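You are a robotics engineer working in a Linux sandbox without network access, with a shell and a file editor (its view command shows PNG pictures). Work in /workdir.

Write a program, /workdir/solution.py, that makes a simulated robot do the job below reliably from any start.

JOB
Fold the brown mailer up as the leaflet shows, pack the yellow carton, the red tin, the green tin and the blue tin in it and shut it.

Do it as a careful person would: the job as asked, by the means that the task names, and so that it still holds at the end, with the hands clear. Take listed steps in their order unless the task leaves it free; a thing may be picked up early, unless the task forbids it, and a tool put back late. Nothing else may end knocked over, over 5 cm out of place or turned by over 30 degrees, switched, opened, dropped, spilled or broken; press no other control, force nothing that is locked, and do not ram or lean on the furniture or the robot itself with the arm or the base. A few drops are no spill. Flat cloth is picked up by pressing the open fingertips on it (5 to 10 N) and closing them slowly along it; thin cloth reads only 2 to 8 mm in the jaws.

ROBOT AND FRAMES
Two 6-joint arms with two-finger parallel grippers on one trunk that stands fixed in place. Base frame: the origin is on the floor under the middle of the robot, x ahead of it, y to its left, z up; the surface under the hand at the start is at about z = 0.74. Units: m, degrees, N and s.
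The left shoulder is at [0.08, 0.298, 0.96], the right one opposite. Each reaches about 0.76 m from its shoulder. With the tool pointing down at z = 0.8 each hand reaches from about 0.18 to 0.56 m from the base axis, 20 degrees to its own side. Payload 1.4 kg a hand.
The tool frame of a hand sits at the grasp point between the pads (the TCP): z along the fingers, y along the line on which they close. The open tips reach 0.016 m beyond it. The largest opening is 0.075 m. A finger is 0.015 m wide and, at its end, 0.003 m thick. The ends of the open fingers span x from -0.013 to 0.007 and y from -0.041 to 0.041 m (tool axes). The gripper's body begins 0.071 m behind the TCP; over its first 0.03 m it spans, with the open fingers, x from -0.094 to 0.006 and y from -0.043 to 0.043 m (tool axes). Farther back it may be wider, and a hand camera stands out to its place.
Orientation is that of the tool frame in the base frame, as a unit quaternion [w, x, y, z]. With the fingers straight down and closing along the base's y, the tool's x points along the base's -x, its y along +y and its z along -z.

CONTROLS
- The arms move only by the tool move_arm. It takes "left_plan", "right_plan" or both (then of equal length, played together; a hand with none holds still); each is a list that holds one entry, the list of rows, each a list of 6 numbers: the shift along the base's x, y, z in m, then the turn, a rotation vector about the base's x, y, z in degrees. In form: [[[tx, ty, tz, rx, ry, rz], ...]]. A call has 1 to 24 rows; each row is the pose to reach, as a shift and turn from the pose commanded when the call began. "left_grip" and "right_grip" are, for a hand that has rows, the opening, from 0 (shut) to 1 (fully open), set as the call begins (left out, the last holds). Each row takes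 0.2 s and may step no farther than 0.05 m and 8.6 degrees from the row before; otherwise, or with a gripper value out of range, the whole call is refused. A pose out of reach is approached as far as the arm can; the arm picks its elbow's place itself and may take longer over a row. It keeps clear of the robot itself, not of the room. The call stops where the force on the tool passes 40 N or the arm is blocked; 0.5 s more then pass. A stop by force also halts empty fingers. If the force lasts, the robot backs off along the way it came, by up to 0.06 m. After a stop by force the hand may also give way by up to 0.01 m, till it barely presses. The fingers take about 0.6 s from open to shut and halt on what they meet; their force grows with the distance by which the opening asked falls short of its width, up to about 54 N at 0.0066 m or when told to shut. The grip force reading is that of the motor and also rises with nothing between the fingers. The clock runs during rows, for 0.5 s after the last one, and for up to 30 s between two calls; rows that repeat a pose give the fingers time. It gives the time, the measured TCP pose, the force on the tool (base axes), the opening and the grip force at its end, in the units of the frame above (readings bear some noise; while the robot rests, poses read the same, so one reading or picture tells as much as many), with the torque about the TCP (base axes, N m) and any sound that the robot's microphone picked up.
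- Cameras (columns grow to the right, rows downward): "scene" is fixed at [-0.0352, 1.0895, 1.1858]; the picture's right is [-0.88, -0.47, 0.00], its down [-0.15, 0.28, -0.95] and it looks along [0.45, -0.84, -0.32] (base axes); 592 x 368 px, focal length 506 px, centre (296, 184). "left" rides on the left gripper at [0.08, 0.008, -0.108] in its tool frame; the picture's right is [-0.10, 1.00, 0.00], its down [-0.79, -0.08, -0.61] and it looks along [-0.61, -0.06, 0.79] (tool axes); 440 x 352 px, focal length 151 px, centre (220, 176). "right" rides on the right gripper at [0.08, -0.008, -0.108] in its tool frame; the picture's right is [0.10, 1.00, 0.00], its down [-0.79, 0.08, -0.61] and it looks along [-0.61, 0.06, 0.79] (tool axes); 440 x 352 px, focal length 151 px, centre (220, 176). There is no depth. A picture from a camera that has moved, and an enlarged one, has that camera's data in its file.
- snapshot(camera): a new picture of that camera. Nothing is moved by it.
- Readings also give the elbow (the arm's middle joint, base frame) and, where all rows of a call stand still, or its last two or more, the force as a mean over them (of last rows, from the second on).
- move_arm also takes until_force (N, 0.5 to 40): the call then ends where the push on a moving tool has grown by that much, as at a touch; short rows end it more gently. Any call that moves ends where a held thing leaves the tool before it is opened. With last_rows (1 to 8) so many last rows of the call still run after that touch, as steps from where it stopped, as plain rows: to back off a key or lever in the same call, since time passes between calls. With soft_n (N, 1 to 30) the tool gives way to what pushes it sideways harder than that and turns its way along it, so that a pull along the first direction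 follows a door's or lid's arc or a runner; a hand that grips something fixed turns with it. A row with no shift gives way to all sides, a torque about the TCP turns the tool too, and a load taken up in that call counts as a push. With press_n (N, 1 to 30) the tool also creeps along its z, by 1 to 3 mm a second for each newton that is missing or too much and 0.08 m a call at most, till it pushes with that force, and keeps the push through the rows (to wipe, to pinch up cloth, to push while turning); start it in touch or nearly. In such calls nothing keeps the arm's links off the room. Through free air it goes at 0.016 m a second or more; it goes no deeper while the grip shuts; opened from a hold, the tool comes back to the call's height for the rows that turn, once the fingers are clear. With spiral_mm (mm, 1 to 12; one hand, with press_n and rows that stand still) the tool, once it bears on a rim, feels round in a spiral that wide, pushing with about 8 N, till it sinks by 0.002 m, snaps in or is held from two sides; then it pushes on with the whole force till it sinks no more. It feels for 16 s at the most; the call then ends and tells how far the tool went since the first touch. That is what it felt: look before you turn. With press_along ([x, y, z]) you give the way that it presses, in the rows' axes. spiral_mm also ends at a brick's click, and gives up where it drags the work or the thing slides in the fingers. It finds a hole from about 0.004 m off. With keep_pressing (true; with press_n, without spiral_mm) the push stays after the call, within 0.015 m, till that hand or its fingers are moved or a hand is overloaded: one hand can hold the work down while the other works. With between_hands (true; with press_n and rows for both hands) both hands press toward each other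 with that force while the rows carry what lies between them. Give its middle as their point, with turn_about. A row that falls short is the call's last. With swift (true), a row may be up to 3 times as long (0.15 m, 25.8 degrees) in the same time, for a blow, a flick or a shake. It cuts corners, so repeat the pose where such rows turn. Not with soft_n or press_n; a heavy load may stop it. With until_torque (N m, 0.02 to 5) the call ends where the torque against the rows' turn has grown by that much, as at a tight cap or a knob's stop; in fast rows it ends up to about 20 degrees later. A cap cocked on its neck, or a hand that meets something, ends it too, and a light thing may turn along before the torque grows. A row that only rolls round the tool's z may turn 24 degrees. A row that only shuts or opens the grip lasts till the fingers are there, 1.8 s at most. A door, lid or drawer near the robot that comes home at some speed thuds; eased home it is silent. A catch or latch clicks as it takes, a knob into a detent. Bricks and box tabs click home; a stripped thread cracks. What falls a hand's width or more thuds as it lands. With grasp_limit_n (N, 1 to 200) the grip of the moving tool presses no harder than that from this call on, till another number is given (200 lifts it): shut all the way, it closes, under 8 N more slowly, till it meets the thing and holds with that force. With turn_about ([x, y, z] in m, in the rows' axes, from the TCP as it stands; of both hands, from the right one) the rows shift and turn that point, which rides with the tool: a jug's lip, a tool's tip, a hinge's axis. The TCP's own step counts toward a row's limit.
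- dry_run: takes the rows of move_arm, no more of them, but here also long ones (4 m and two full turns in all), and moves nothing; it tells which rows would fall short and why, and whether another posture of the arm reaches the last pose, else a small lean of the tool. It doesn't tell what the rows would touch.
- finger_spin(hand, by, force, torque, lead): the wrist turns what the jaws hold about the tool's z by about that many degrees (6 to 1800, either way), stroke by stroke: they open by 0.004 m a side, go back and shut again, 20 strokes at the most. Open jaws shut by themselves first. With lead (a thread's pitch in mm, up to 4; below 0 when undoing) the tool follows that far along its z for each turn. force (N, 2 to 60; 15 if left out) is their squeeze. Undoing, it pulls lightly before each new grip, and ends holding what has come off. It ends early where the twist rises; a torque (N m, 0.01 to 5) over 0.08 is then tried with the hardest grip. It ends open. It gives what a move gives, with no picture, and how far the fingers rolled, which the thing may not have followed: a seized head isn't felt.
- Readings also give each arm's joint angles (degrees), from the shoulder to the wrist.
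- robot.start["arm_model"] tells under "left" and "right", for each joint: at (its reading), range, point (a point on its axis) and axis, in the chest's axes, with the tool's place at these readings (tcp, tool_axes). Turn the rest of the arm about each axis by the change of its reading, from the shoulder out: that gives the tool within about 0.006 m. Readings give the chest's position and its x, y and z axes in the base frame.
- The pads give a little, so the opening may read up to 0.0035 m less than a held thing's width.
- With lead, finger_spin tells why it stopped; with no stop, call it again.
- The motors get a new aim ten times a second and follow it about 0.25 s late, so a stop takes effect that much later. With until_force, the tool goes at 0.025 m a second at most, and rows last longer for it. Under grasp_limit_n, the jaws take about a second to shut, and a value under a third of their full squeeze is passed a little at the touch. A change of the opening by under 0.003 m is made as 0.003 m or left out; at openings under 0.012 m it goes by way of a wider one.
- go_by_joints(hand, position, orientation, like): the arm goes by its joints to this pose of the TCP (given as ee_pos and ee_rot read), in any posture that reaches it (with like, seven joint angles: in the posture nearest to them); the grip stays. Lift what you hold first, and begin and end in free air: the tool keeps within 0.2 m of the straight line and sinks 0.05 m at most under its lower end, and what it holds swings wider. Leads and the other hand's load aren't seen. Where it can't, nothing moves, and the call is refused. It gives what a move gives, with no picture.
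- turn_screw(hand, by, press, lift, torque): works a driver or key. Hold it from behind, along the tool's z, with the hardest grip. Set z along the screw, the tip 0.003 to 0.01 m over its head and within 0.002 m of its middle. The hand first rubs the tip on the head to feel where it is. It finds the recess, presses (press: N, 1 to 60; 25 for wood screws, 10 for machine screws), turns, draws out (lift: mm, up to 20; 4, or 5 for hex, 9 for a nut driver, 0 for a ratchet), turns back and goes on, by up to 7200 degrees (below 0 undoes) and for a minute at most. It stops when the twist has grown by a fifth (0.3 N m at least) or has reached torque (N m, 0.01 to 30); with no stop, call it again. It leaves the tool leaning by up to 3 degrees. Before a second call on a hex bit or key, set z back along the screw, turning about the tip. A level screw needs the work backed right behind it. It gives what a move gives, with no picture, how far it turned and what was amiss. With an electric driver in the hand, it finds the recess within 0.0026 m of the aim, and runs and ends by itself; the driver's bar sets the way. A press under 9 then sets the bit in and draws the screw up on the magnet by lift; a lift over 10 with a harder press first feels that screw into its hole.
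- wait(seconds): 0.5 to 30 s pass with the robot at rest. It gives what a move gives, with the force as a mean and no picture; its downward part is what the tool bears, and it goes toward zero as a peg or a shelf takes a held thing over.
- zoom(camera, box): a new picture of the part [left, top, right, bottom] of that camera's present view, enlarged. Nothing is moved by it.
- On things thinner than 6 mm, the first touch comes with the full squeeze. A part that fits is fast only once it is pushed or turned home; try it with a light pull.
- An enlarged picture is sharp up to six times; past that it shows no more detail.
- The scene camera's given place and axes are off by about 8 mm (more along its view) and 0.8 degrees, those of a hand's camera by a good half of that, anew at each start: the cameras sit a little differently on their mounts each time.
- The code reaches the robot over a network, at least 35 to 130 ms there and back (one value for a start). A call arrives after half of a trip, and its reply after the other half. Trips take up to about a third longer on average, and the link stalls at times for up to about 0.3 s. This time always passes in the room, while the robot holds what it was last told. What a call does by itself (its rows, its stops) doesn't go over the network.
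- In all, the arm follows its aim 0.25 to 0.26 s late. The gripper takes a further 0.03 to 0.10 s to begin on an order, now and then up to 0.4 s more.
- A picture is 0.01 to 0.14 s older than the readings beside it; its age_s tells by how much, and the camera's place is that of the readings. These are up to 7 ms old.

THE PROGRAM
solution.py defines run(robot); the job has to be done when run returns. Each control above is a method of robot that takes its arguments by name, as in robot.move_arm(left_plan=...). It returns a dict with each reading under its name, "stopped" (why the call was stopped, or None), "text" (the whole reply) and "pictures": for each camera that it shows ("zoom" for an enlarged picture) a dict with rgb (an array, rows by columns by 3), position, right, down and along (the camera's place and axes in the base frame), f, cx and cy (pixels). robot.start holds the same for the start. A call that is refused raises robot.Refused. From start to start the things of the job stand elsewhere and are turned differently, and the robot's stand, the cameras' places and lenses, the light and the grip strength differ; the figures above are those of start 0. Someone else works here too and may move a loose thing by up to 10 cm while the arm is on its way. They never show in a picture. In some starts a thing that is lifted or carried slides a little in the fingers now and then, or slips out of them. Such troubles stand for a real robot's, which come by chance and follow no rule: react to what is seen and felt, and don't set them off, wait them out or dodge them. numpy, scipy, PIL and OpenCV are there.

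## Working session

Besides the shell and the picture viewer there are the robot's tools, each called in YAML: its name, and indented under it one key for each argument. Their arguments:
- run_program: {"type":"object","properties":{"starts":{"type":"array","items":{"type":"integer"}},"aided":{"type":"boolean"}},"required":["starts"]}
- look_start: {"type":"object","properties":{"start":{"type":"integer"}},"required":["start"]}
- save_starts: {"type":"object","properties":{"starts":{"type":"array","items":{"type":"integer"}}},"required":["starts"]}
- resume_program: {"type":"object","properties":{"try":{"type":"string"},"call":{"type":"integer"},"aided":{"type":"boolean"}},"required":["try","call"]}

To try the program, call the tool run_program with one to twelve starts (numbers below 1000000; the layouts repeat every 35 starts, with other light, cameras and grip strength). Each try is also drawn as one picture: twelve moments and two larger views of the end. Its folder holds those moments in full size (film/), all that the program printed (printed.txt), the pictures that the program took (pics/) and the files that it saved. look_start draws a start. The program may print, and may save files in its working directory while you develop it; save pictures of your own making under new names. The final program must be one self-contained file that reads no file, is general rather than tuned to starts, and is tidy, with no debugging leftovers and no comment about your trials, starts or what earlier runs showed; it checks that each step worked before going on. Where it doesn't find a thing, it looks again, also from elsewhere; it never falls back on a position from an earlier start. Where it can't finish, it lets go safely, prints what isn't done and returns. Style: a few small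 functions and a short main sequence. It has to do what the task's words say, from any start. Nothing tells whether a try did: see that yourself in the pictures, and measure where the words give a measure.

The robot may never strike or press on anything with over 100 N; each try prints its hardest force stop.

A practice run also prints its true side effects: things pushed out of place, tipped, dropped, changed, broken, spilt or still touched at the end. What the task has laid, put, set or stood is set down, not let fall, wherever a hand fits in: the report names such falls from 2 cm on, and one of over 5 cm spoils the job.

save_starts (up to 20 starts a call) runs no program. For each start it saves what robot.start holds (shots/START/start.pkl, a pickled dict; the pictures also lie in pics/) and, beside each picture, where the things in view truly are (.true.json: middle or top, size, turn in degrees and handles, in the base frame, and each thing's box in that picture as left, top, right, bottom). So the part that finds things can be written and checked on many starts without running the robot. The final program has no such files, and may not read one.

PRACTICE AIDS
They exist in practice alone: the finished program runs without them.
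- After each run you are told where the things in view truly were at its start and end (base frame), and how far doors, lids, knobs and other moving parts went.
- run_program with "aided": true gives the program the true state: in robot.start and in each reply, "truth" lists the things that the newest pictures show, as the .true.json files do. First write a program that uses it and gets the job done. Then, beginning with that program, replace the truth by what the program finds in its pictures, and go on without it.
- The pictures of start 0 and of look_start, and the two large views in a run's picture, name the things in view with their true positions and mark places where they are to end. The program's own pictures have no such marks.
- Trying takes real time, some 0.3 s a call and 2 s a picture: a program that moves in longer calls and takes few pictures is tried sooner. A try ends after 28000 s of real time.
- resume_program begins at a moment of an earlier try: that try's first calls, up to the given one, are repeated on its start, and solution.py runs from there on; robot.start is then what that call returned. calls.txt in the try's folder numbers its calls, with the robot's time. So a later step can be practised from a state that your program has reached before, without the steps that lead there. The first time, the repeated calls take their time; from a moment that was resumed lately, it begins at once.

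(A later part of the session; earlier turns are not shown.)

```bash
cd /workdir && cat src/80_folding.py src/85_closing.py
```

```text
# ---------------------------------------------------------------- folding

def pry_ways(cell, arm, name, width, alongs):
    """Ways to pinch a flat panel between its edge and the card behind its crease, and to roll it up."""
    mailer, strokes = cell.mailer, []
    out, axis = mailer.way(name, PANELS[name].out), mailer.way(name, PANELS[name].axis)
    for roll in (50, 42, 36, 30):
        rolls, ways = np.linspace(-1.5, roll, 5), []
        for along, lean, sign, cost in choices(alongs, near(0, 8, 5, 2), {1: 0, -1: 0}):
            point = mailer.point(name, along, width - 0.069, CARD / 2)
            start = touch(rot(out, lean) @ axes(-Z, np.cross(sign * out, -Z)), point, Z, TIP - sign * 0.0355 * Y)
            ways.append((cost + (50 - roll) / 2, [turn_about(point, axis, a) @ start for a in rolls]))
        shapes = [mailer.folded({name: max(a, 0) * 1.1}) for a in rolls]
        strokes += rank(cell, arm, ways, shapes, FULL_GAP, list(PANELS), depth=0.02)
    return strokes


def pry_up(cell, name, width, alongs):
    """Give a flat panel a lasting bend, so that a finger fits under it."""
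    stroke = best([way for arm in cell.arms.values() for way in pry_ways(cell, arm, name, width, alongs)], 'pry up the ' + name)
    arm, start, roll = stroke.arm, stroke.tools[0], distance(*stroke.tools[[0, -1]])[1]
    out, axis = cell.mailer.way(name, PANELS[name].out), cell.mailer.way(name, PANELS[name].axis)
    inward = -np.sign(start[:3, 1] @ out) * Y
    print('pry', name, arm.name, stroke.score, roll, start[:3, 2])
    cell.park(cell.other(arm))
    approach(cell, arm, start, FULL_GAP)
    press_down(cell, arm, start, 24)
    start, arm.lead, arm.push_at = arm.tool, np.zeros(6), TIP + 0.015 * inward
    cell.follow(arm, [start], rest=1)
    print(arm.force, arm.gap, tips(cell, arm))
    cell.follow(arm, [start], grip=0.05, rest=5, grasp_limit_n=14)
    print(arm.force, arm.gap, tips(cell, arm))
    start, arm.push_at = arm.tool, TIP + arm.gap / 2 * inward
    tools = [turn_about(apply(start, arm.push_at), axis, a) @ start for a in np.linspace(0, roll, 5)]
    for tool, force in zip(tools[1:], (22, 18, 15, 15)):
        arm.push = -force * Z
        cell.follow(arm, [tool], pace=0.005)
        print(arm.force, arm.gap, tips(cell, arm), tang(cell, name))
    cell.follow(arm, tools[2:3], pace=0.006)
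    arm.slacken()
    cell.follow(arm, [arm.aim, moved(arm.aim, 0.002 * Z)], grip=FULL_GAP, rest=2, grasp_limit_n=200)
    let_go(cell, arm, -0.04 * arm.tool[:3, 2])


def lay_on(shape, name, turn, along, out):
    """The pose in which the shut fingers touch a panel's outer face, with their tips as near as may be to this point."""
    normal = -shape.way(name, Z)
    tool = touch(shape.place[:3, :3] @ turn, shape.point(name, along, out, -CARD / 2), normal)
    balls = hand_balls(0)[:2 * len(FINGER)]
    local = apply(inv(shape.frames[name]) @ tool, balls[:, :3])
    return moved(tool, normal * (local[:, 2] + balls[:, 3])[PANELS[name].beyond(local) < 0.001].max(initial=0))


def skim(mailer, turn, u, v):
    """The pose with the fingertips just clear of the table at this place."""
    return touch(mailer.place[:3, :3] @ turn, apply(mailer.place, [u, v, 0.003]), Z)


def lid_lift_ways(cell, arm):
    """Ways to slip the shut fingers under a wing from the side, up to its root, and to lift the lid by it."""
    mailer, side = cell.mailer, arm.side
    shapes = [mailer.folded({'back': bend, 'lid': 0.15 * bend}) for bend in (0, 0, 0, 15, 35, 60, 88)]
    ways = []
    for lean, turned, cost in choices(near(55, 5, 1, 2), near(0, 12, 2, 1.5)):
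        turn = leaning(lean, side * (90 + turned), 90 - 90 * side)
        entry = [skim(mailer, turn, 0.195, side * v) for v in (0.156, 0.12, 0.088)]
        ways.append((cost, entry + [moved(entry[2], shape.point('lid', 0, 0.0664) - shapes[0].point('lid', 0, 0.0664))
                                    for shape in shapes[3:]]))
    return rank(cell, arm, ways, shapes, touched=['lid', 'back'], ignored=[arm.name + ' wing'], count=3)


def back_wall_ways(cell, arm):
    """Ways to bring the shut fingers behind the half-raised lid from the side, and to fold the back wall far over."""
    mailer, side, rest = cell.mailer, arm.side, cell.mailer.angles['back']
    bends = [rest, rest, *np.linspace(rest + 8, 154, 8)]
    shapes = [mailer.folded({'back': bend, 'lid': 4 * (bend > rest)}) for bend in bends]
    ways = []
    for lean, toward, spin, cost in choices(near(52, 6, 1, 0), near(65, 15, 3, 0), near(0, 30, 6, 0)):
        path = [lay_on(shape, 'lid', leaning(np.interp(bend, (90, 154), (lean, 28)), side * toward, spin), side * 0.073, 0.018)
                for shape, bend in zip(shapes, bends)]
        aside = [moved(path[0], mailer.way('lid', [0, side * v, -0.008])) for v in (0.05, 0)]
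        ways.append((cost, aside + path[2:]))
    return rank(cell, arm, ways, shapes, touched=['lid', 'back', arm.name + ' wing'], count=3, depth=0.04)


def front_wall_ways(cell, arm):
    """Ways to slip the shut fingers under the front wall's edge, and to carry it up and over."""
    mailer, rest = cell.mailer, cell.mailer.angles['front']
    bends = [rest, rest, *np.linspace(rest + 10, 130, 7), 143, 154]
    shapes = [mailer.folded({'front': bend}) for bend in bends]
    edge = apply(inv(mailer.place), mailer.point('front', 0, 0.0646))[0]
    ways = []
    for along, lean, turned, spin, cost in choices(near(arm.side * 0.045, 0.03, 1, 1), near(52, 6, 2, 2.5), near(0, 12, 3, 1.5),
                                                   {0: 0, 180: 0}):
        turns = [leaning(np.interp(bend, (60, 138), (lean, 35)), 180 + turned, spin) for bend in bends]
        ways.append((cost, [skim(mailer, turns[0], edge + u, along) for u in (-0.008, min(rest / 2500, 0.012))]
                     + [lay_on(shape, 'front', turn, along, 0.0646 - min(bend / 2000, 0.018))
                        for shape, turn, bend in zip(shapes[2:], turns[2:], bends[2:])]))
    return rank(cell, arm, ways, shapes, touched=['front'], depth=0.075, count=3)


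def sweep(cell, stroke, free, dwell=10, most=1, way=Z):
    """Play a stroke whose first poses meet no load, stay at its end while the crease sets, and ease off again."""
    arm, tools = stroke.arm, stroke.tools
    approach(cell, arm, tools[0], way=way)
    cell.follow(arm, tools[:free], pace=0.006)
    for tool in tools[free:]:
        why = cell.shove(arm, [tool], most)
        print('  ', arm.force, arm.lead, cell.other(arm).force, why)
        peek(cell, 'step')
    cell.follow(arm, tools[-1:], rest=1)
    cell.robot.wait(seconds=dwell)
    peek(cell, 'end')
    arm.slacken()


def ear_ways(cell, arm, end):
    """Ways to push an ear round its crease with the shut fingertips, low down and from the side."""
    mailer, name, sign = cell.mailer, f'{arm.name} {end} ear', -1 if end == 'front' else 1
    rest = mailer.angles[name]
    bends = [rest, rest, *np.linspace(rest + 20, 146, 6)]
    shapes, ways = [mailer.folded({name: bend}) for bend in bends], []
    for lean, first, last, spin, cost in choices(near(46, 8, 2, 0.7), near(58, 13, 2, 0.7), near(105, 15, 1, 1), near(0, 30, 6, 0)):
        turns = [leaning(lean, arm.side * (90 - sign * (90 - toward)), spin + arm.side * sign * (first - toward) * 0.7)
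                 for toward in np.interp(bends, (0, 140), (first, last))]
        path = [lay_on(shape, name, turn, -sign * 0.017, 0.04) for shape, turn in zip(shapes, turns)]
        ways.append((cost, [moved(path[0], mailer.way(name, -0.008 * Z))] + path[1:]))
    return rank(cell, arm, ways, shapes, touched=[name], count=3, depth=0.06)


def upright_ways(cell, arm, name):
    """Ways to push the front or back wall upright from outside."""
    mailer, sign = cell.mailer, -1 if name == 'front' else 1
    shapes, ways = [mailer.folded({name: bend}) for bend in (min(mailer.angles[name], 84) - 8, 84, 93)], []
    for along, lean, toward, spin, cost in choices(near(0.065, 0.015, 1, 1), near(25, 12, 2, 0.7), near(50, 25, 2, 0.5), near(0, 30, 6, 0)):
        turn = leaning(lean, arm.side * (90 - sign * (90 - toward)), spin)
        ways.append((cost, [lay_on(shape, name, turn, arm.side * along, 0.045) for shape in shapes]))
    return rank(cell, arm, ways, [mailer] + shapes[1:], touched=[name], count=3, depth=0.04)


def flap_ways(cell, arm, name, points, far, rest):
    """Ways to pinch a wing or the tuck at one of these points of the blank, to turn it to the far angles, and back to rest."""
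    mailer = cell.mailer
    start = {hinge: mailer.angles[hinge] for hinge in far}
    shapes = [mailer] + [mailer.folded({hinge: np.interp(step, (0, 4, 6), (start[hinge], far[hinge], rest[hinge])) for hinge in far})
                         for step in range(7)]
    ways = []
    for (u, v), slant, sign, cost in choices(points, near(30, 15, 3, 0.5), {1: 0, -1: 0}):
        z = rot(Z, slant * arm.side) @ -X
        R = axes(z, np.cross(sign * Z, z))
        grip = pose([u, v * arm.side, CARD / 2] - R @ TIP, R)
        ways.append((cost, [mailer.frames[name] @ grip @ pose(-0.045 * Z)] + [shape.frames[name] @ grip for shape in shapes[1:]]))
    return rank(cell, arm, ways, shapes, [0.03, 0.03] + [0.003] * 6, ignored=[name], count=4)


def turn_flap(cell, stroke, dwell=8):
    arm, tools = stroke.arm, stroke.tools
    cell.travel(arm, tools[0], 0.03, exact=True)
    cell.follow(arm, tools[1:2], rest=1)
    cell.follow(arm, tools[1:2], grip=0, rest=4, grasp_limit_n=40)
    note(cell, arm, 'pinched')
    cell.shove(arm, tools[2:6], 0.5)
    cell.robot.wait(seconds=dwell)
    note(cell, arm, 'turned')
    cell.shove(arm, tools[6:], 0.5)
    note(cell, arm, 'back')
    cell.follow(arm, [arm.aim], grip=0.03, rest=2, grasp_limit_n=200)
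    let_go(cell, arm, -0.05 * arm.tool[:3, 2])


# Raising a side, step by step: the angles of its outer, top and inner creases, how far from the inner crease the
# fingertips touch, the hand's lean, and its push (N).
RAISE = [(5, 1, 30, 0.05, 54, 0), (20, 3, 36, 0.044, 54, 0), (40, 4, 36, 0.034, 50, 0), (62, 5, 34, 0.02, 42, 0),
         (80, 5, 33, 0.009, 35, 0), (90, 8, 36, 0.009, 30, 4), (90, 25, 38, 0.009, 26, 10), (90, 50, 40, 0.009, 20, 14),
         (90, 75, 42, 0.009, 14, 14), (90, 90, 45, 0.009, 10, 12)]
# Rolling it over with the jaws astride: the same, but with the air at the outer fingertip in place of a push.
ROLL = [(68, 62, 28, 0.044, 36, 0.014), (80, 60, 27, 0.044, 36, 0.001), (90, 60, 27, 0.044, 30, 0), (90, 72, 34, 0.044, 25, 0),
        (90, 80, 42, 0.044, 21, 0), (90, 85, 52, 0.048, 16, 0), (90, 87, 63, 0.053, 10, 0), (90, 87, 74, 0.058, 2, 0),
        (90, 90, 90, 0.058, 0, 0)]


def side_shape(mailer, side, outer, top, inner):
    ears = {f'{side} {end} ear': max(mailer.angles[f'{side} {end} ear'], outer) for end in ('front', 'back')}
    return mailer.folded({side + ' outer': outer, side + ' top': top, side + ' inner': inner} | ears)


def rank_side(cell, arm, ways, shapes, gaps=0):
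    return rank(cell, arm, ways, shapes, gaps, [arm.name + ' inner'], depth=0.075, count=3,
                ignored=[f'{arm.name} {part}' for part in ('outer', 'top', 'front ear', 'back ear')])


def side_turn(arm, lean, pitch):
    return rot(Y, -pitch * (1 - lean / 54)) @ leaning(lean, arm.side * 90, 90 - 90 * arm.side)


def side_choices():
    return choices(near(0, 0.0125, 2, 1.5), {0: 0, 7: 1, 14: 2, 21: 3.5, 28: 5})


def side_raise_ways(cell, arm):
    """Ways to slip the shut fingers under an inner wall, to raise the side, and to bend its narrow top over the ears."""
    mailer, name = cell.mailer, arm.name + ' inner'
    shapes = [side_shape(mailer, arm.name, *step[:3]) for step in RAISE]
    edge, ways = abs(apply(inv(mailer.place), mailer.point(name, 0, 0.0633))[1]), []
    for along, pitch, cost in side_choices():
        turns = [side_turn(arm, step[4], pitch) for step in RAISE]
        ways.append((cost, [skim(mailer, turns[0], along, arm.side * (edge + v)) for v in (0.008, -0.012)]
                     + [lay_on(shape, name, turn, along, step[3]) for shape, turn, step in zip(shapes, turns, RAISE)]))
    return rank_side(cell, arm, ways, [mailer, mailer] + shapes)


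def side_roll_ways(cell, arm):
    """Ways to roll a raised side's inner wall down with one finger while the other bears on the outer wall, and to squeeze."""
    mailer, inner, outer = cell.mailer, arm.name + ' inner', arm.name + ' outer'
    shapes = [mailer] + [side_shape(mailer, arm.name, *step[:3]) for step in ROLL]
    ways = []
    for along, pitch, cost in side_choices():
        path, gaps = [], []
        for shape, (*_, radius, lean, air) in zip(shapes, [(0.044, 38, 0.05), *ROLL]):
            R = mailer.place[:3, :3] @ side_turn(arm, lean, pitch)
            point, outward = shape.point(inner, along, radius, -CARD / 2), -shape.way(outer, Z)
            gap = (shape.point(outer, 0, 0, -CARD / 2 - air) - point) @ outward / abs(R[:, 1] @ outward)
            gaps.append(min(gap, FULL_GAP))
            path.append(pose(point - R @ (TIP - arm.side * gaps[-1] / 2 * Y), R))
        ways.append((cost, [moved(path[0], -0.008 * mailer.way(inner, Z))] + path[1:]))
    return rank_side(cell, arm, ways, shapes, gaps)


def wall_hold_ways(cell, arm, shapes, beside=None):
    """Ways to keep a finished side wall, or else the front wall, between the jaws through these shapes, and to leave it."""
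    grips = [(cost, side_turn(arm, 0, pitch), (along, arm.side * 0.0998, 0.014)) for along, pitch, cost in side_choices()]
    grips += [(cost + 5, rot(X, -arm.side * tilt) @ rot(Z, spin) @ DOWN, (-0.0645, arm.side * along, 0.028 + abs(tilt) / 5000))
              for along, tilt, spin, cost in choices(near(0.035, 0.015, 2, 0.5), near(10, 10, 4, 0.5), {90: 0, -90: 0})]
    shapes = shapes[:1] + shapes + shapes[-1:]
    places = moved(np.array([shape.place for shape in shapes]), np.r_[0.061, [0] * (len(shapes) - 2), 0.061][:, None] * Z)
    return rank(cell, arm, [(cost, places @ touch(R, np.array(point), Z)) for cost, R, point in grips], shapes, 0.026, beside=beside)


def hold_wall(cell, hold):
    arm, astride = hold.arm, hold.tools[1]
    approach(cell, arm, hold.tools[0], 0.026)
    cell.follow(arm, [astride], rest=1)
    cell.settle(arm)
    cell.follow(arm, [astride], grip=0, rest=4, grasp_limit_n=50)
    arm.push = -12 * Z
    cell.follow(arm, [astride], rest=1)


def free_wall(cell, arm):
    arm.slacken()
    cell.follow(arm, [arm.aim], grip=0.03, rest=3, grasp_limit_n=200)
    let_go(cell, arm, 0.075 * Z)


def slide_box(cell, goal):
    """Take the box by a wall and slide it to a place."""
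    shapes = [Mailer(blend(cell.mailer.place, goal, t), cell.mailer.angles) for t in np.linspace(0, 1, 5)]
    hold = best([way for arm in cell.arms.values() for way in wall_hold_ways(cell, arm, shapes)], 'slide the box')
    cell.park(cell.other(hold.arm))
    hold_wall(cell, hold)
    hold.arm.push = -3 * Z
    cell.follow(hold.arm, hold.tools[2:-1], rest=1)
    cell.mailer = shapes[-1]
    free_wall(cell, hold.arm)


def ridge_ways(cell, arm):
    """Ways to press on the inner edge of a rolled side's top."""
    shape = side_shape(cell.mailer, arm.name, 90, 90, 90)
    ways = [(cost, [shape.place @ touch(side_turn(arm, 0, pitch), np.array([along, arm.side * 0.098, 0.068]), Z)])
            for along, pitch, cost in side_choices()]
    return rank_side(cell, arm, ways, [shape])


def raise_side(cell, stroke):
    arm, tools = stroke.arm, stroke.tools
    approach(cell, arm, tools[0])
    cell.follow(arm, tools[1:2], pace=0.006)
    for tool, shape, (*_, force) in zip(tools[2:], stroke.shapes[2:], RAISE):
        arm.push = force * shape.way(arm.name + ' inner', Z)
        cell.shove(arm, [tool], 0.6, rest=1)
        note(cell, arm, 'raise')
    cell.robot.wait(seconds=5)
    arm.slacken()
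    out = cell.mailer.way('base', arm.side * Y)
    cell.follow(arm, [moved(arm.aim, rise * Z + way * out) for rise, way in ((0, 0), (0.012, 0.01), (0.02, 0.04), (0.04, 0.06))])


def roll_side(cell, stroke):
    arm, tools = stroke.arm, stroke.tools
    approach(cell, arm, tools[0], stroke.gaps[0], -tools[0][:3, 2])
    for tool, gap in zip(tools[1:-1], stroke.gaps[1:]):
        if cell.follow(arm, [tool], grip=gap, grasp_limit_n=15):
            cell.follow(arm, [tool])
        cell.make_up(arm, most=0.4)
        note(cell, arm, 'roll')
    cell.follow(arm, [blend(tools[-2], tools[-1], 0.5)], grip=0, rest=4, grasp_limit_n=15)
    note(cell, arm, '15')
    cell.follow(arm, tools[-1:], grip=0, rest=5, grasp_limit_n=35)
    note(cell, arm, '35')
    shut = 0.006 < arm.gap < 0.0115
    free_wall(cell, arm)
    return shut


# ---------------------------------------------------------------- shutting

def astride(R, point, toward, gap):
    """The pose with the tip of one pad at a point, and the other pad a gap away on this side of it."""
    return pose(point - R @ (TIP - np.sign(R[:, 1] @ toward) * gap / 2 * Y), R)


def wing_ways(cell, arm, bend=156, radius=0.037):
    """Ways to push a wing round with one finger, and to squeeze it toward the lid, which the other finger backs."""
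    mailer, name = cell.mailer, arm.name + ' wing'
    rest, back = mailer.angles[name], -mailer.way('lid', Z)
    bends = np.r_[rest - 14, np.linspace(rest, 90, 4), 110, 128, 144, bend]
    shapes = [mailer.folded({name: max(a, rest)}) for a in bends]
    points = [mailer.folded({name: a}).point(name, -0.02, radius, -CARD / 2 - 0.003 * (a < 70)) for a in bends]
    gaps = [0.05 if a <= 90 else (mailer.point('lid', 0, 0, -CARD / 2) - point) @ back + max(130 - a, 0) / 4000 for a, point in zip(bends, points)]
    ways = []
    for lean, toward, spin, cost in choices(near(65, 10, 2, 0.7), near(90, 8, 2, 1.5), {90: 0, -90: 0}):
        R = mailer.place[:3, :3] @ leaning(lean, arm.side * toward, spin)
        ways.append((cost, [astride(R, point, back, gap) for point, gap in zip(points, gaps)]))
    return rank(cell, arm, ways, shapes, gaps, [name, 'lid'], count=3, depth=0.075)


def shut_ways(cell, arm):
    """Ways to take lid and tuck between the jaws, to squeeze the tuck in, and to bring the lid down with the rear finger."""
    mailer, crease = cell.mailer, cell.mailer.way('lid', Y)
    lid, tuck = mailer.angles['lid'], mailer.angles['tuck']
    steps = [(lid, tuck), (lid, tuck), (max(lid, 18), tuck + 8), (max(lid, 20), 90), (max(lid, 20), 108), (max(lid, 40), 108),
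             (60, 108), (71, 106), (73, 100), (77, 97), (84, 93), (90, 90)]
    shapes = [mailer.folded({'lid': a, 'tuck': b}) for a, b in steps]
    on_tuck, on_lid = (np.array([shape.point(name, 0, out, -CARD / 2) for shape in shapes]) for name, out in (('tuck', 0.04), ('lid', 0.085)))
    chords = on_lid - on_tuck
    chords[:2] = chords[2] + 0.004 * unit(chords[2])
    chords[8:] = [gap * mailer.way('base', [cosd(slope), 0, sind(slope)]) for gap, slope in ((0.05, 16), (0.052, 0), (0.056, -6), (0.056, -8))]
    on_tuck[8:] = on_lid[8:] - chords[8:]
    gaps, ways = np.linalg.norm(chords, axis=1), []
    for along, lean, spin, cost in choices(near(0, 0.02, 2, 1), near(0, 12, 3, 1), {1: 0, -1: 0}):
        path = []
        for point, across, gap in zip(on_tuck, unit(chords), gaps):
            z = rot(across, lean) @ np.cross(crease, across)
            path.append(astride(axes(z, np.cross(spin * across, z)), point + along * crease, across, gap))
        ways.append((cost, [path[0] @ pose(-0.02 * Z)] + path[1:]))
    return rank(cell, arm, ways, shapes, gaps, ['lid', 'tuck', 'front'], count=3, depth=0.02)


def fold_wing(cell, stroke):
    arm, tools = stroke.arm, stroke.tools
    approach(cell, arm, tools[0], stroke.gaps[0], -tools[0][:3, 2])
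    for tool, gap in zip(tools[1:], stroke.gaps[1:]):
        cell.follow(arm, [tool], grip=gap, pace=0.005, rest=1)
        cell.make_up(arm, most=0.6)
        note(cell, arm, 'wing')
    cell.follow(arm, tools[-1:], rest=1)
    cell.robot.wait(seconds=8)
    note(cell, arm, 'dwelt')
    for tool, gap in list(zip(tools, stroke.gaps))[-2:-6:-1]:
        cell.follow(arm, [tool], grip=gap)
    let_go(cell, arm, -0.04 * arm.tool[:3, 2])
```

```bash
cd /workdir && cat dev/harness.py dev/lib.py dev/sheet.py; for i in 8 9 10 11 12 13 14 15 16 17 18; do echo "#### e$i"; cat dev/e$i.py; done
```

```text
import pickle, time, traceback, os
np.set_printoptions(precision=1, suppress=True, linewidth=200)
LOG = []
TRUE_NAMES = {'front wall': 'front', 'back wall': 'back', 'lid': 'lid'}
for _s in SIDE:
    TRUE_NAMES.update({_s + ' front ear': _s + ' front ear', _s + ' back ear': _s + ' back ear', _s + ' lid wing': _s + ' wing',
                       _s + ' outer wall': _s + ' outer', _s + ' wall top': _s + ' top', _s + ' inner wall': _s + ' inner'})
def short(n): return ''.join(w[0] for w in n.split()).upper() if ' ' in n else n
def true_angles(truth):
    return {TRUE_NAMES.get(t['name'][13:], 'tuck'): t['now'] for t in truth or [] if 'now' in t}
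def xyyaw(T): return np.array([T[0, 3] * 1000, T[1, 3] * 1000, angle(T[1, 0], T[0, 0])])
def fmt(a, least=1.5): return ' '.join(f'{short(k)}={v:.0f}' for k, v in a.items() if abs(v) > least)
class Spy:
    def __init__(self, robot):
        self._r, self.start, self.Refused, self.n, self.cell, self.truth = robot, robot.start, robot.Refused, 0, None, None
    def __getattr__(self, name):
        def call(**kw):
            r = getattr(self._r, name)(**kw); self.n += 1
            if r.get('pictures'): self.truth = r.get('truth')
            c = self.cell
            for line in r['text'].split('\n'):
                if any(w in line for w in ('click', 'thud', 'crack', 'sound', 'heard')): print('   SOUND', self.n, line)
            e = dict(n=self.n, name=name, kw=kw, r=dict(r))
            if c is not None and r.get('pictures') and c.mailer is not None:
                e['tools'] = {h: a.tool for h, a in c.arms.items()}; e['cams'] = {h: a.camera for h, a in c.arms.items()}; e['cams']['scene'] = c.scene.camera
                e['mailer'] = (c.mailer.place, dict(c.mailer.angles)); e['q'] = {h: a.q for h, a in c.arms.items()}
            LOG.append(e)
            return r
        return call
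def state_of(cell):
    return dict(arms={h: dict(a.__dict__) for h, a in cell.arms.items()}, n=cell.robot.n, mailer=(cell.mailer.place, cell.mailer.angles),
                scene=dict(cell.scene.__dict__), items={k: dict(v.__dict__) for k, v in cell.items.items()},
                rest={k: v for k, v in cell.__dict__.items() if k not in ('robot', 'arms', 'scene', 'mailer', 'items', 'sightings')})
def mark(cell, name):
    pickle.dump(state_of(cell), open(f'state_{name}.pkl', 'wb')); print(f'== {name}: call {cell.robot.n}')
def restore(spy, path):
    s = pickle.load(open(path, 'rb')); cell = Cell.__new__(Cell); cell.__dict__.update(s['rest']); cell.robot = spy; spy.n = s['n']
    def make(cls, d):
        o = cls.__new__(cls); o.__dict__.update(d); return o
    cell.arms = {h: make(Arm, d) for h, d in s['arms'].items()}; cell.scene = make(View, s['scene']); cell.mailer = Mailer(*s['mailer'])
    cell.items = {k: make(Item, d) for k, d in s['items'].items()}; spy.cell = cell
    for a in cell.arms.values():
        if not hasattr(a,'goal'): a.slacken()
    return cell
def scene_zoom(cell, p=None, width=0.42):
    s = cell.scene; p = cell.mailer.place[:3, 3] + [0, 0, 0.04] if p is None else p
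    u, v = s.project(p); w = s.f * width / apply(inv(s.camera), p)[2] / 2; h = w * 368 / 592
    u = np.clip(u, w, 592 - w); v = np.clip(v, h, 368 - h)
    return View(cell.robot.zoom(camera='scene', box=[int(u - w), int(v - h), int(u + w), int(v + h)])['pictures']['zoom'], s.camera, (0.3, 0.03))
def true_place(truth):
    m = [t for t in truth or [] if t['name'] == 'brown mailer']
    return (np.array([m[0]['centre'][0] * 1000, m[0]['centre'][1] * 1000, (m[0]['yaw'] + 270) % 360 - 180, m[0]['centre'][2] * 1000, m[0]['tilt']])) if m else None
def peek(cell, tag, p=None, width=0.42):
    v = scene_zoom(cell, p, width); t = cell.robot.truth
    print(f'[{cell.robot.n}] {tag}: {true_place(t)} {fmt(true_angles(t))}')
    return v
def run(robot):
    spy = Spy(robot)
    try:
        experiment(spy)
    except Exception:
        print(traceback.format_exc(limit=-3))
    finally:
        pickle.dump(LOG, open('log.pkl', 'wb'))
def pick(cell, arm, paths, gap=0):
    """paths: dict name -> list of tool poses; choose by room."""
    best=None
    other=cell.other(arm)
    for k,p in paths.items():
        q=arm.joints_for(np.array(p)); b=arm.balls(q,gap)
        s=min(joint_room(q).min()/400, cell.fixed_gaps(b).min(), ball_gaps(coarse(b),coarse(other.balls(other.q))).min(),0.04)
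        if best is None or s>best[0]+1e-4: best=(s,k,p)
    print('   pick',arm.name,best[1],f'{best[0]*1000:.0f}')
    return best[2]
def at(p,R,tip=TIP): return pose(np.asarray(p)-R@tip,R)
def up(T,d): return pose([0,0,d])@T
def patched(spy):
    cell = restore(spy,'/workdir/runs/008_start14/state_cal.pkl')
    for a in cell.arms.values(): a.eye=pose([0.0026,0,-0.0029])@a.eye
    return cell
def true_mailer(cell):
    p=true_place(cell.robot.truth)
    return p
def tang(cell,name,c=None,w=0.2):
    scene_zoom(cell,c,w); return true_angles(cell.robot.truth).get(name)
def resync(cell,bias=np.array([-4,-1,-0.5])):
    p=true_place(cell.robot.truth)[:3]+bias; cell.mailer=Mailer(on_table(p[0]/1000,p[1]/1000,p[2]),cell.mailer.angles)
def sync(cell,p=None):
    scene_zoom(cell,p); cell.mailer=cell.mailer.folded(true_angles(cell.robot.truth)); resync(cell)
def pinch_pose(shape,name,along,radius,slant,sign):
    out,axis=shape.way(name,PANELS[name].out),shape.way(name,PANELS[name].axis)
    z=-out*cosd(slant)+axis*sind(slant); y=sign*shape.way(name,Z)
    R=np.stack([np.cross(y,z),y,z],-1)
    return pose(shape.point(name,along,radius)-R@TIP,R)
def true_items(cell):
    v=cell.robot.snapshot(camera='scene')
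    for t in v['truth']:
        if t['name'] in GOODS: cell.items[t['name']]=Item(t['name'],on_table(t['centre'][0]-0.004,t['centre'][1]-0.001,t['yaw']))
def spots(us,vs,c=100): return {(u,v):abs(u-us[0])*c+abs(v-vs[0])*c for u in us for v in vs}
def vlook(cell,loose=None,slide=(15,5),scene=True,tag='look'):
    views=[cell.view(a) for a in cell.arms.values()]+([scene_zoom(cell,width=0.6)] if scene else [])
    M=fit_mailer(views,cell.mailer,loose,slide); t=cell.robot.truth
    print(f'[{cell.robot.n}] {tag}: seen {xyyaw(M.place)} {fmt(M.angles)} agree {M.agree} | true {true_place(t)} {fmt(true_angles(t))}')
    cell.mailer=M
def tsync(cell):
    cell.mailer=cell.mailer.folded(true_angles(cell.robot.truth))
def tips(cell,arm):
    T=inv(cell.mailer.place)@arm.tool
    return np.array([apply(T,TIP+s*arm.gap/2*Y)*1000 for s in (1,-1)]).ravel()
def all_true(cell):
    """Angles from all newest pictures."""
    t={}
    for e in LOG[-6:]:
        if e['r'].get('pictures'): t.update(true_angles(e['r'].get('truth')))
    return t
def tlook(cell,guess={},scene=True):
    cell.mailer=cell.mailer.folded(guess)
    vlook(cell,{k:4 for k,v in cell.mailer.angles.items() if abs(v)>3},scene=scene)
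    t=all_true(cell); print('      all true:',fmt(t)); cell.mailer=cell.mailer.folded({k:v for k,v in t.items()})
def note(cell,arm,tag):
    print('  ',tips(cell,arm),arm.force,cell.other(arm).force,f'{arm.gap*1000:.1f}'); peek(cell,tag,apply(cell.mailer.place,[0,arm.side*0.04,NOTE_Z[0]]),0.42)
NOTE_Z=[0.05]
def show(cell,s,h): print(f'{s.score:.1f} {h.score:.1f}',s.tools[0][:3,2],s.tools[-1][:3,2],h.tools[0][:3,2],apply(inv(cell.mailer.place),apply(h.tools[0],TIP))*1000,h.gaps[0])
_play=Cell.play
def play_traced(self,postures,grip=None,**o):
    import sys
    why=_play(self,postures,grip,**o); f=sys._getframe(1); names=[]
    while f and len(names)<7:
        if f.f_code.co_name not in ('follow','follow_both','play_traced','play','<lambda>','<genexpr>','<listcomp>'): names.append(f.f_code.co_name)
        f=f.f_back
    with open('trace.txt','a') as t:
        for a in postures:
            tip=apply(inv(self.mailer.place),a.tip)*1000 if self.mailer else a.tip
            t.write(f'{self.robot.n} {a.name[0]} n{len(postures[a])} tip{tip} miss{offset(a.aim,a.tool)[:3]*1000} F{a.force} gap {a.gap*1000:.1f} lead{a.lead} {"<".join(names[:3])} {why or ""}\n')
    return why
Cell.play=play_traced

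def with_wall(cell,strokes):
    pairs=[(s,h) for s in strokes for h in wall_hold_ways(cell,cell.other(s.arm),s.shapes,s.balls())]
    return max(pairs,key=lambda p:p[0].score+p[1].score)
import glob,pickle,json,sys,os
for f in sorted(glob.glob('/workdir/src/*.py')): exec(open(f).read())
from PIL import Image
np.set_printoptions(precision=2,suppress=True,linewidth=200)
def rundir(run):
    return sorted(glob.glob('/workdir/runs/*'))[-1] if run=='last' else glob.glob('/workdir/runs/'+run+'*')[0]
def load(run='last'):
    return pickle.load(open(rundir(run)+'/log.pkl','rb'))
def shot(s):
    d=pickle.load(open(f'/workdir/shots/{s}/start.pkl','rb')); T={}
    for c in ('scene','left','right'):
        for t in json.load(open(f'/workdir/shots/{s}/pics/000_{c}.true.json'))['things']: T[t['name']]=t
    return d,T
def xyyaw(T): return np.array([T[0,3]*1000,T[1,3]*1000,angle(T[1,0],T[0,0])])
def why_not(cell, arm, ways, shapes, gap=0, touched=(), ignored=(), beside=None, count=1, depth=0.03, top=6):
    cost, tools = (np.array(column) for column in zip(*ways)); joints = arm.joints_for(tools); reach = joint_room(joints).min(1)
    keep=np.nonzero(reach>3)[0][:1500]; print(len(ways),'ways',len(keep),'in reach; best reach',reach.max())
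    if not len(keep):
        i=reach.argmax(); print(joints[i]); return []
    cats={}
    for step,shape in enumerate(shapes):
        centres, radii = balls = arm.balls(joints[keep, step], np.broadcast_to(gap,len(shapes))[step])
        back = np.r_[np.tile(TIP[2] - FINGER[:, 2], 2), np.ones(len(radii) - 2 * len(FINGER))]
        g={'fixed':cell.fixed_gaps(balls),'table':(centres[..., 2] - TABLE - radii)[:, back > 0.03].min(1) * 2}
        for n in PANELS:
            if n in ignored: continue
            m=back>depth if n in touched else back>-1
            g[n]=(shape.clearance(centres[:,m],[n])-radii[m]).min(1)
        if beside is not None: g['beside']=(ball_gaps(coarse(balls), beside) - 0.014) / 2
        for k,v in g.items(): cats[k,step]=v
    keys=list(cats); A=np.array([cats[k] for k in keys])*1000
    for j in np.argsort(-A.min(0))[:top]:
        o=np.argsort(A[:,j])[:4]; print(keep[j],'cost',cost[keep[j]],'reach %.0f'%reach[keep[j]],tools[keep[j],0,:3,2],tools[keep[j],0,:3,0],[(keys[i],round(A[i,j],1)) for i in o])
    return []
import sys,glob,os
from PIL import Image,ImageDraw
def sheet(files,cols=3,w=592,out='/tmp/a.png'):
    ims=[Image.open(f).convert('RGB') for f in files]
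    ims=[i.resize((w,int(i.height*w/i.width)),Image.LANCZOS) for i in ims]
    rows=[ims[i:i+cols] for i in range(0,len(ims),cols)]
    W=Image.new('RGB',(w*cols,sum(max(i.height for i in r) for r in rows)))
    y=0;k=0;d=ImageDraw.Draw(W)
    for r in rows:
        for j,i in enumerate(r):
            W.paste(i,(j*w,y)); d.text((j*w+3,y+3),os.path.basename(files[k])[:-4],fill=(255,255,0)); k+=1
        y+=max(i.height for i in r)
    W.save(out); print(W.size,len(files))
if __name__=='__main__':
    run=sorted(glob.glob('/workdir/runs/*'))[-1] if sys.argv[1]=='last' else glob.glob('/workdir/runs/'+sys.argv[1]+'*')[0]
    fs=[f for f in sorted(glob.glob(run+'/pics/*.png'),key=lambda f:int(os.path.basename(f).split('_')[0])) if not os.path.basename(f).startswith('000')]
    sl=slice(*[int(p) if p else None for p in sys.argv[2].split(':')]) if len(sys.argv)>2 else slice(None)
    sheet(fs[sl],int(sys.argv[3]) if len(sys.argv)>3 else 3,int(sys.argv[4]) if len(sys.argv)>4 else 592)
#### e8
def experiment(spy):
    t0=time.time()
    cell=Cell(spy); spy.cell=cell
    views=[cell.scene]+[View(spy.start['pictures'][h]) for h in SIDE]
    cell.mailer,share=find_blank(views); cell.leaflet=find_leaflet(cell.scene)
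    calibrate(cell)
    vlook(cell)
    mark(cell,'cal'); print('real',time.time()-t0, time.time()%1000)
#### e9
def experiment(spy):
    cell = restore(spy,'/workdir/runs/039_start14/state_pried.pkl')
    cell.mailer=cell.mailer.folded({'right top':0,'right inner':0})
    side='right'
    pry_up(cell,side+' inner',0.0633+0.001,{0:0,-0.008:1})
    tlook(cell,{side+' inner':16})
    mark(cell,'pried')
    for side in SIDE:
        arm=cell.arms[side]
        ss=[best(ear_ways(cell,arm,e),'ear') for e in ('front','back')]
        h=best(hold_ways(cell,cell.other(arm),ss,spots((0,-0.02,0.02),(0,-0.03*arm.side,-0.06*arm.side))),'hold')
        print([s.score for s in ss],h.score,h.tools[0][:3,2],apply(inv(cell.mailer.place),apply(h.tools[0],TIP))*1000)
        cell.park(arm); hold_down(cell,h); print(h.arm.force,tips(cell,h.arm))
        for e in ('front','back'):
            s=best(ear_ways(cell,arm,e),'ear'); print(s.tools[0][:3,2],s.tools[-1][:3,2])
            sweep(cell,s,2,5,0.5,way=-s.tools[0][:3,2])
            cell.follow(arm,s.tools[-2:-6:-1]); let_go(cell,arm,-0.05*arm.tool[:3,2]); peek(cell,'released')
            tlook(cell,{f'{side} {e} ear':75},scene=False)
        let_go(cell,h.arm,-0.08*h.arm.tool[:3,2])
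        mark(cell,side+'ears')
#### e10
def experiment(spy):
    cell = restore(spy,'/workdir/runs/040_start14/state_rightears.pkl')
    arm=cell.arms['left']
    s,h=with_hold(cell,side_wall_ways(cell,arm),spots((0,-0.02,0.02),(-0.03*arm.side,-0.06*arm.side)),'side')
    cell.park(arm); hold_down(cell,h); print(h.arm.force,tips(cell,h.arm))
    p=apply(cell.mailer.place,[0,0.1,0.06])
    def st(tag): print('  ',tips(cell,arm),arm.force,f'{arm.gap*1000:.1f}'); peek(cell,tag,p,0.25)
    approach(cell,arm,s.tools[0]); cell.follow(arm,s.tools[:2],pace=0.006)
    for i,(t,g) in enumerate(zip(s.tools[2:],s.gaps[2:])):
        why=cell.follow(arm,[t],grip=g,pace=0.008,grasp_limit_n=15); cell.make_up(arm,[1,1,i<6,1,1,1],0.5)
        if i>4: st('wrap')
        if i==6: mark(cell,'astride')
    mark(cell,'wrapped')
    cell.follow(arm,[t],grip=0,rest=5,grasp_limit_n=15); st('squeezed')
    cell.follow(arm,[moved(t,-0.004*Z)],rest=2); st('down')
    cell.follow(arm,[moved(t,-0.004*Z)],rest=4,grip=0,grasp_limit_n=30); st('hard')
    mark(cell,'hard')
    cell.follow(arm,[t],grip=0.02,rest=3,grasp_limit_n=200); st('eased')
#### e11
def go(cell,arm,tools,most=1,look=False):
    for t in tools:
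        why=cell.shove(arm,[t],most); print('  ',arm.force,cell.other(arm).force,offset(arm.tool,t)[:3]*1000,why)
        if look: peek(cell,'step')
def show(cell,s,h): print(f'{s.score:.1f} {h.score:.1f}',s.tools[0][:3,2],h.tools[0][:3,2],apply(inv(cell.mailer.place),apply(h.tools[0],TIP))*1000,h.gaps[0])
def experiment(spy):
    cell = restore(spy,'/workdir/runs/048_start14/state_pried.pkl')
    arm=cell.arms['left']
    s,h=with_hold(cell,front_wall_ways(cell,arm),spots((0.04,0.055),(0,-0.04,0.04)),'front'); show(cell,s,h)
    cell.park(arm); hold_down(cell,h,24); print(h.arm.force,tips(cell,h.arm))
    approach(cell,arm,s.tools[0]); cell.follow(arm,s.tools[:2],pace=0.006); cell.shove(arm,s.tools[2:-2]); go(cell,arm,s.tools[[-2,-1,-1]],1.3,True)
    cell.robot.wait(seconds=10); peek(cell,'end'); arm.slacken()
    cell.follow(arm,s.tools[-2:-7:-1]); let_go(cell,arm,-0.06*arm.tool[:3,2]); let_go(cell,h.arm,-0.08*h.arm.tool[:3,2])
    tlook(cell,{'front':87,'left front ear':-12,'right front ear':-12})
    mark(cell,'front')
    arm=cell.arms['right']
    s,h=with_hold(cell,lid_lift_ways(cell,arm),spots((0,-0.015),(0.03,0.06,0)),'lid'); show(cell,s,h)
    cell.park(arm); hold_down(cell,h); print(h.arm.force,tips(cell,h.arm))
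    approach(cell,arm,s.tools[0]); cell.follow(arm,s.tools[:3],pace=0.006); cell.shove(arm,s.tools[3:],0.5); cell.robot.wait(seconds=5); peek(cell,'lifted')
    arm.slacken(); cell.follow(arm,s.tools[[5,4]]); let_go(cell,arm,-0.08*arm.tool[:3,2]); let_go(cell,h.arm,0.08*Z)
    tlook(cell,{'back':50,'right wing':25})
    mark(cell,'lifted')
    s,h=with_hold(cell,back_wall_ways(cell,arm),spots((0,0.02,-0.02),(0.19,0.205)),'back'); show(cell,s,h)
    hold_down(cell,h,24); print(h.arm.force,tips(cell,h.arm))
    approach(cell,arm,s.tools[0],way=-s.tools[0][:3,2]); cell.follow(arm,s.tools[:2],pace=0.006); cell.shove(arm,s.tools[2:-2]); go(cell,arm,s.tools[[-2,-1,-1]],1.3,True)
    cell.robot.wait(seconds=10); peek(cell,'end'); arm.slacken()
    cell.follow(arm,s.tools[-2:-7:-1]); let_go(cell,arm,-0.08*arm.tool[:3,2]); let_go(cell,h.arm,0.08*Z)
    tlook(cell,{'back':88,'left back ear':-15,'right back ear':-15})
    mark(cell,'back')
    goal=on_table(0.395,-0.06,0)
    for i in range(3):
        if np.max(np.divide(distance(cell.mailer.place,goal),(0.012,3)))<1: break
        drag(cell,goal); vlook(cell,{'back':2,'front':2,'lid':2},slide=(20,8))
    mark(cell,'pose2')
    for side in SIDE:
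        pry_up(cell,side+' inner',0.0643,{0:0,-0.008:1})
        tlook(cell,{side+' inner':16})
    mark(cell,'inners')
    arm=cell.arms['right']
    s,h=with_hold(cell,flap_ways(cell,arm,'right wing',(0.218,-0.127),-24),spots((0,-0.02,0.02),(0.06,0.03)),'wing'); show(cell,s,h)
    cell.park(arm); hold_down(cell,h); turn_flap(cell,s); let_go(cell,h.arm,0.08*Z); tlook(cell,{'right wing':-8})
    mark(cell,'wing')
#### e12
def go(cell,arm,tools,most=1,look=False):
    for t in tools:
        why=cell.shove(arm,[t],most); print('  ',arm.force,cell.other(arm).force,offset(arm.tool,t)[:3]*1000,why)
        if look: peek(cell,'step')
def show(cell,s,h): print(f'{s.score:.1f} {h.score:.1f}',s.tools[0][:3,2],h.tools[0][:3,2],apply(inv(cell.mailer.place),apply(h.tools[0],TIP))*1000,h.gaps[0])
def experiment(spy):
    cell = restore(spy,'/workdir/runs/051_start14/state_back.pkl')
    arm=cell.arms['right']
    s,h=with_hold(cell,flap_ways(cell,arm,'right wing',(0.205,-0.127),-24),spots((0,-0.02,0.02),(0.06,0.03,0.15)),'wing'); show(cell,s,h)
    cell.park(arm); hold_down(cell,h); turn_flap(cell,s); let_go(cell,h.arm,0.08*Z); tlook(cell,{'right wing':-8})
    mark(cell,'wing')
    goal=on_table(0.39,-0.06,0)
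    for i in range(3):
        if np.max(np.divide(distance(cell.mailer.place,goal),(0.012,3)))<1: break
        drag(cell,goal); vlook(cell,{'back':2,'front':2,'lid':2},slide=(20,8))
    mark(cell,'pose2')
    for side in SIDE:
        pry_up(cell,side+' inner',0.0643,{0:0,-0.008:1})
        tlook(cell,{side+' inner':16})
    mark(cell,'inners')
    for side in SIDE:
        arm=cell.arms[side]
        ss=[best(ear_ways(cell,arm,e),'ear') for e in ('front','back')]
        h=best(hold_ways(cell,cell.other(arm),ss,spots((0,-0.02,0.02),(0,-0.03*arm.side,-0.06*arm.side))),'hold')
        print([s.score for s in ss],h.score,h.tools[0][:3,2],apply(inv(cell.mailer.place),apply(h.tools[0],TIP))*1000)
        cell.park(arm); hold_down(cell,h); print(h.arm.force,tips(cell,h.arm))
        for e in ('front','back'):
            s=best(ear_ways(cell,arm,e),'ear'); print(s.tools[0][:3,2],s.tools[-1][:3,2])
            sweep(cell,s,2,8,0.5,way=-s.tools[0][:3,2])
            cell.follow(arm,s.tools[-2:-6:-1]); let_go(cell,arm,-0.05*arm.tool[:3,2]); peek(cell,'released')
            tlook(cell,{f'{side} {e} ear':85},scene=False)
        let_go(cell,h.arm,-0.08*h.arm.tool[:3,2])
        mark(cell,side+'ears')
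#### e13
def show(cell,s,h): print(f'{s.score:.1f} {h.score:.1f}',s.tools[0][:3,2],s.tools[-1][:3,2],h.tools[0][:3,2],apply(inv(cell.mailer.place),apply(h.tools[0],TIP))*1000,h.gaps[0])
def experiment(spy):
    cell = restore(spy,'/workdir/runs/052_start14/state_rightears.pkl')
    arm=cell.arms['left']
    ups=[best(upright_ways(cell,arm,e),'upright') for e in ('back','front')]
    real=cell.mailer; cell.mailer=real.folded({'front':88,'back':88})
    s=best(side_wall_ways(cell,arm),'side')
    h=best(hold_ways(cell,cell.other(arm),ups+[s],spots((0,-0.02,0.02),(-0.03*arm.side,-0.06*arm.side))),'hold'); show(cell,s,h)
    cell.mailer=real
    cell.park(arm); hold_down(cell,h); print(h.arm.force,tips(cell,h.arm))
    for e,u in zip(('back','front'),ups):
        approach(cell,arm,u.tools[0]); cell.follow(arm,u.tools[1:],pace=0.003,rest=2); peek(cell,'pushed')
        cell.follow(arm,u.tools[:1],pace=0.004); let_go(cell,arm,-0.03*arm.tool[:3,2]); cell.mailer=cell.mailer.folded({e:88}); peek(cell,'left')
    mark(cell,'upright')
    p=apply(cell.mailer.place,[0,0.1,0.06])
    def st(tag): print('  ',tips(cell,arm),arm.force,f'{arm.gap*1000:.1f}'); peek(cell,tag,p,0.25)
    approach(cell,arm,s.tools[0]); cell.follow(arm,s.tools[:2],pace=0.006)
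    for i,(t,g) in enumerate(zip(s.tools[2:],s.gaps[2:])):
        why=cell.follow(arm,[t],grip=g,pace=0.008,grasp_limit_n=15); cell.make_up(arm,[1,1,i<6,1,1,1],0.5)
        if i>3: st('wrap')
        if i==6: mark(cell,'astride')
    mark(cell,'wrapped')
    cell.follow(arm,[t],grip=0,rest=5,grasp_limit_n=15); st('squeezed')
    cell.follow(arm,[moved(t,-0.004*Z)],rest=2); st('down')
    cell.follow(arm,[moved(t,-0.004*Z)],rest=4,grip=0,grasp_limit_n=30); st('hard')
    mark(cell,'hard')
    cell.follow(arm,[t],grip=0.02,rest=3,grasp_limit_n=200); st('eased')
#### e14
def experiment(spy):
    cell = restore(spy,'/workdir/runs/064_start14/state_left.pkl')
    arm=cell.arms['right']; other=cell.arms['left']
    let_go(cell,arm,-0.09*arm.tool[:3,2]); let_go(cell,other,0.04*Z)
    cell.mailer=cell.mailer.folded({'left outer':90,'left top':90,'left inner':90})
    cell.park(arm); tlook(cell)
    hold_wall(cell,other); note(cell,other,'held'); tlook(cell); mark(cell,'held')
    s=best(side_raise_ways(cell,arm),'raise'); print(s.score)
    raise_side(cell,s); tlook(cell,{'right outer':52,'right top':52,'right inner':24}); mark(cell,'raised')
    s=best(side_roll_ways(cell,arm),'roll'); print(s.score,s.gaps*1000)
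    print(roll_side(cell,s))
    cell.mailer=side_shape(cell.mailer,'right',90,90,90)
    s=best(ridge_ways(cell,arm),'ridge'); approach(cell,arm,s.tools[0]); print(press_down(cell,arm,s.tools[0],24)); note(cell,arm,'pressed')
    let_go(cell,arm); free_wall(cell,other); tlook(cell)
    mark(cell,'sides')
#### e15
def experiment(spy):
    cell = restore(spy,'/workdir/runs/066_start14/state_sides.pkl')
    cell.mailer=cell.mailer.folded({f'{s} {p}':90 for s in SIDE for p in ('outer','top','inner','front ear','back ear')})
    for name,(u,v) in PACKED.items():
        move_item(cell,name,[(0,cell.mailer.place@pose([u,v,CARD]))])
        vlook(cell,{'lid':3,'back':1},slide=(5,2))
        print({t['name']:np.round(apply(inv(on_table(*true_place(spy.truth)[:2]/1000,true_place(spy.truth)[2])),t['centre'])*1000) for e in LOG[-3:] for t in e['r']['truth'] if t['name'] in GOODS})
    mark(cell,'packed')
#### e16
def experiment(spy):
    cell = restore(spy,'/workdir/runs/068_start14/state_packed.pkl'); NOTE_Z[0]=0.11
    for side in ('left','right'):
        arm=cell.arms[side]
        s,h=with_wall(cell,wing_ways(cell,arm)); show(cell,s,h); print(s.gaps*1000)
        cell.park(arm); hold_wall(cell,h); note(cell,h.arm,'held')
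        fold_wing(cell,s); free_wall(cell,h.arm); tlook(cell,{side+' wing':90})
        mark(cell,side+'wing')
#### e17
def experiment(spy):
    cell = restore(spy,'/workdir/runs/069_start14/state_rightwing.pkl'); NOTE_Z[0]=0.11
    cell.mailer=cell.mailer.folded({f'{s} {p}':90 for s in SIDE for p in ('outer','top','inner','front ear','back ear')}|{'front':90,'back':90})
    arm=cell.arms['right']
    P={(0.278,0.06):0,(0.278,0.04):1,(0.278,0.02):2}
    s,h=with_wall(cell,flap_ways(cell,arm,'tuck',P,{'tuck':105,'lid':-40},{'tuck':62,'lid':8})); show(cell,s,h)
    cell.park(arm); hold_wall(cell,h); note(cell,h.arm,'held')
    turn_flap(cell,s); free_wall(cell,h.arm); tlook(cell,{'tuck':62})
    mark(cell,'tuck')
    slide_box(cell,on_table(0.35,-0.02,-30)); tlook(cell)
    mark(cell,'slid')
    for r in (0.04,0.03): print([k.score for k in shut_ways(cell,arm,r)])
#### e18
def experiment(spy):
    cell = restore(spy,'/workdir/runs/070_start14/state_slid.pkl'); NOTE_Z[0]=0.09
    arm=cell.arms['right']
    s=best(shut_ways(cell,arm),'shut'); print(s.score,s.gaps*1000,joint_room(arm.joints_for(s.tools)))
    cell.park(cell.other(arm))
    cell.travel(arm,s.tools[0],min(s.gaps[0],FULL_GAP),exact=True)
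    for i,(tool,gap) in enumerate(zip(s.tools[1:],s.gaps[1:])):
        cell.follow(arm,[tool],grip=gap,pace=0.005,rest=1)
        cell.make_up(arm,most=0.6)
        if i>2: note(cell,arm,'step')
    arm.push_at=TIP+np.sign(tool[:3,1]@cell.mailer.way('base',X))*gap/2*Y; arm.push=-12*Z
    cell.follow(arm,[tool],rest=2); note(cell,arm,'pressed')
    cell.robot.wait(seconds=15)
    mark(cell,'pressed')
    let_go(cell,arm,0.06*Z); note(cell,arm,'left')
    cell.robot.wait(seconds=20); note(cell,arm,'later')
    mark(cell,'shut')
```

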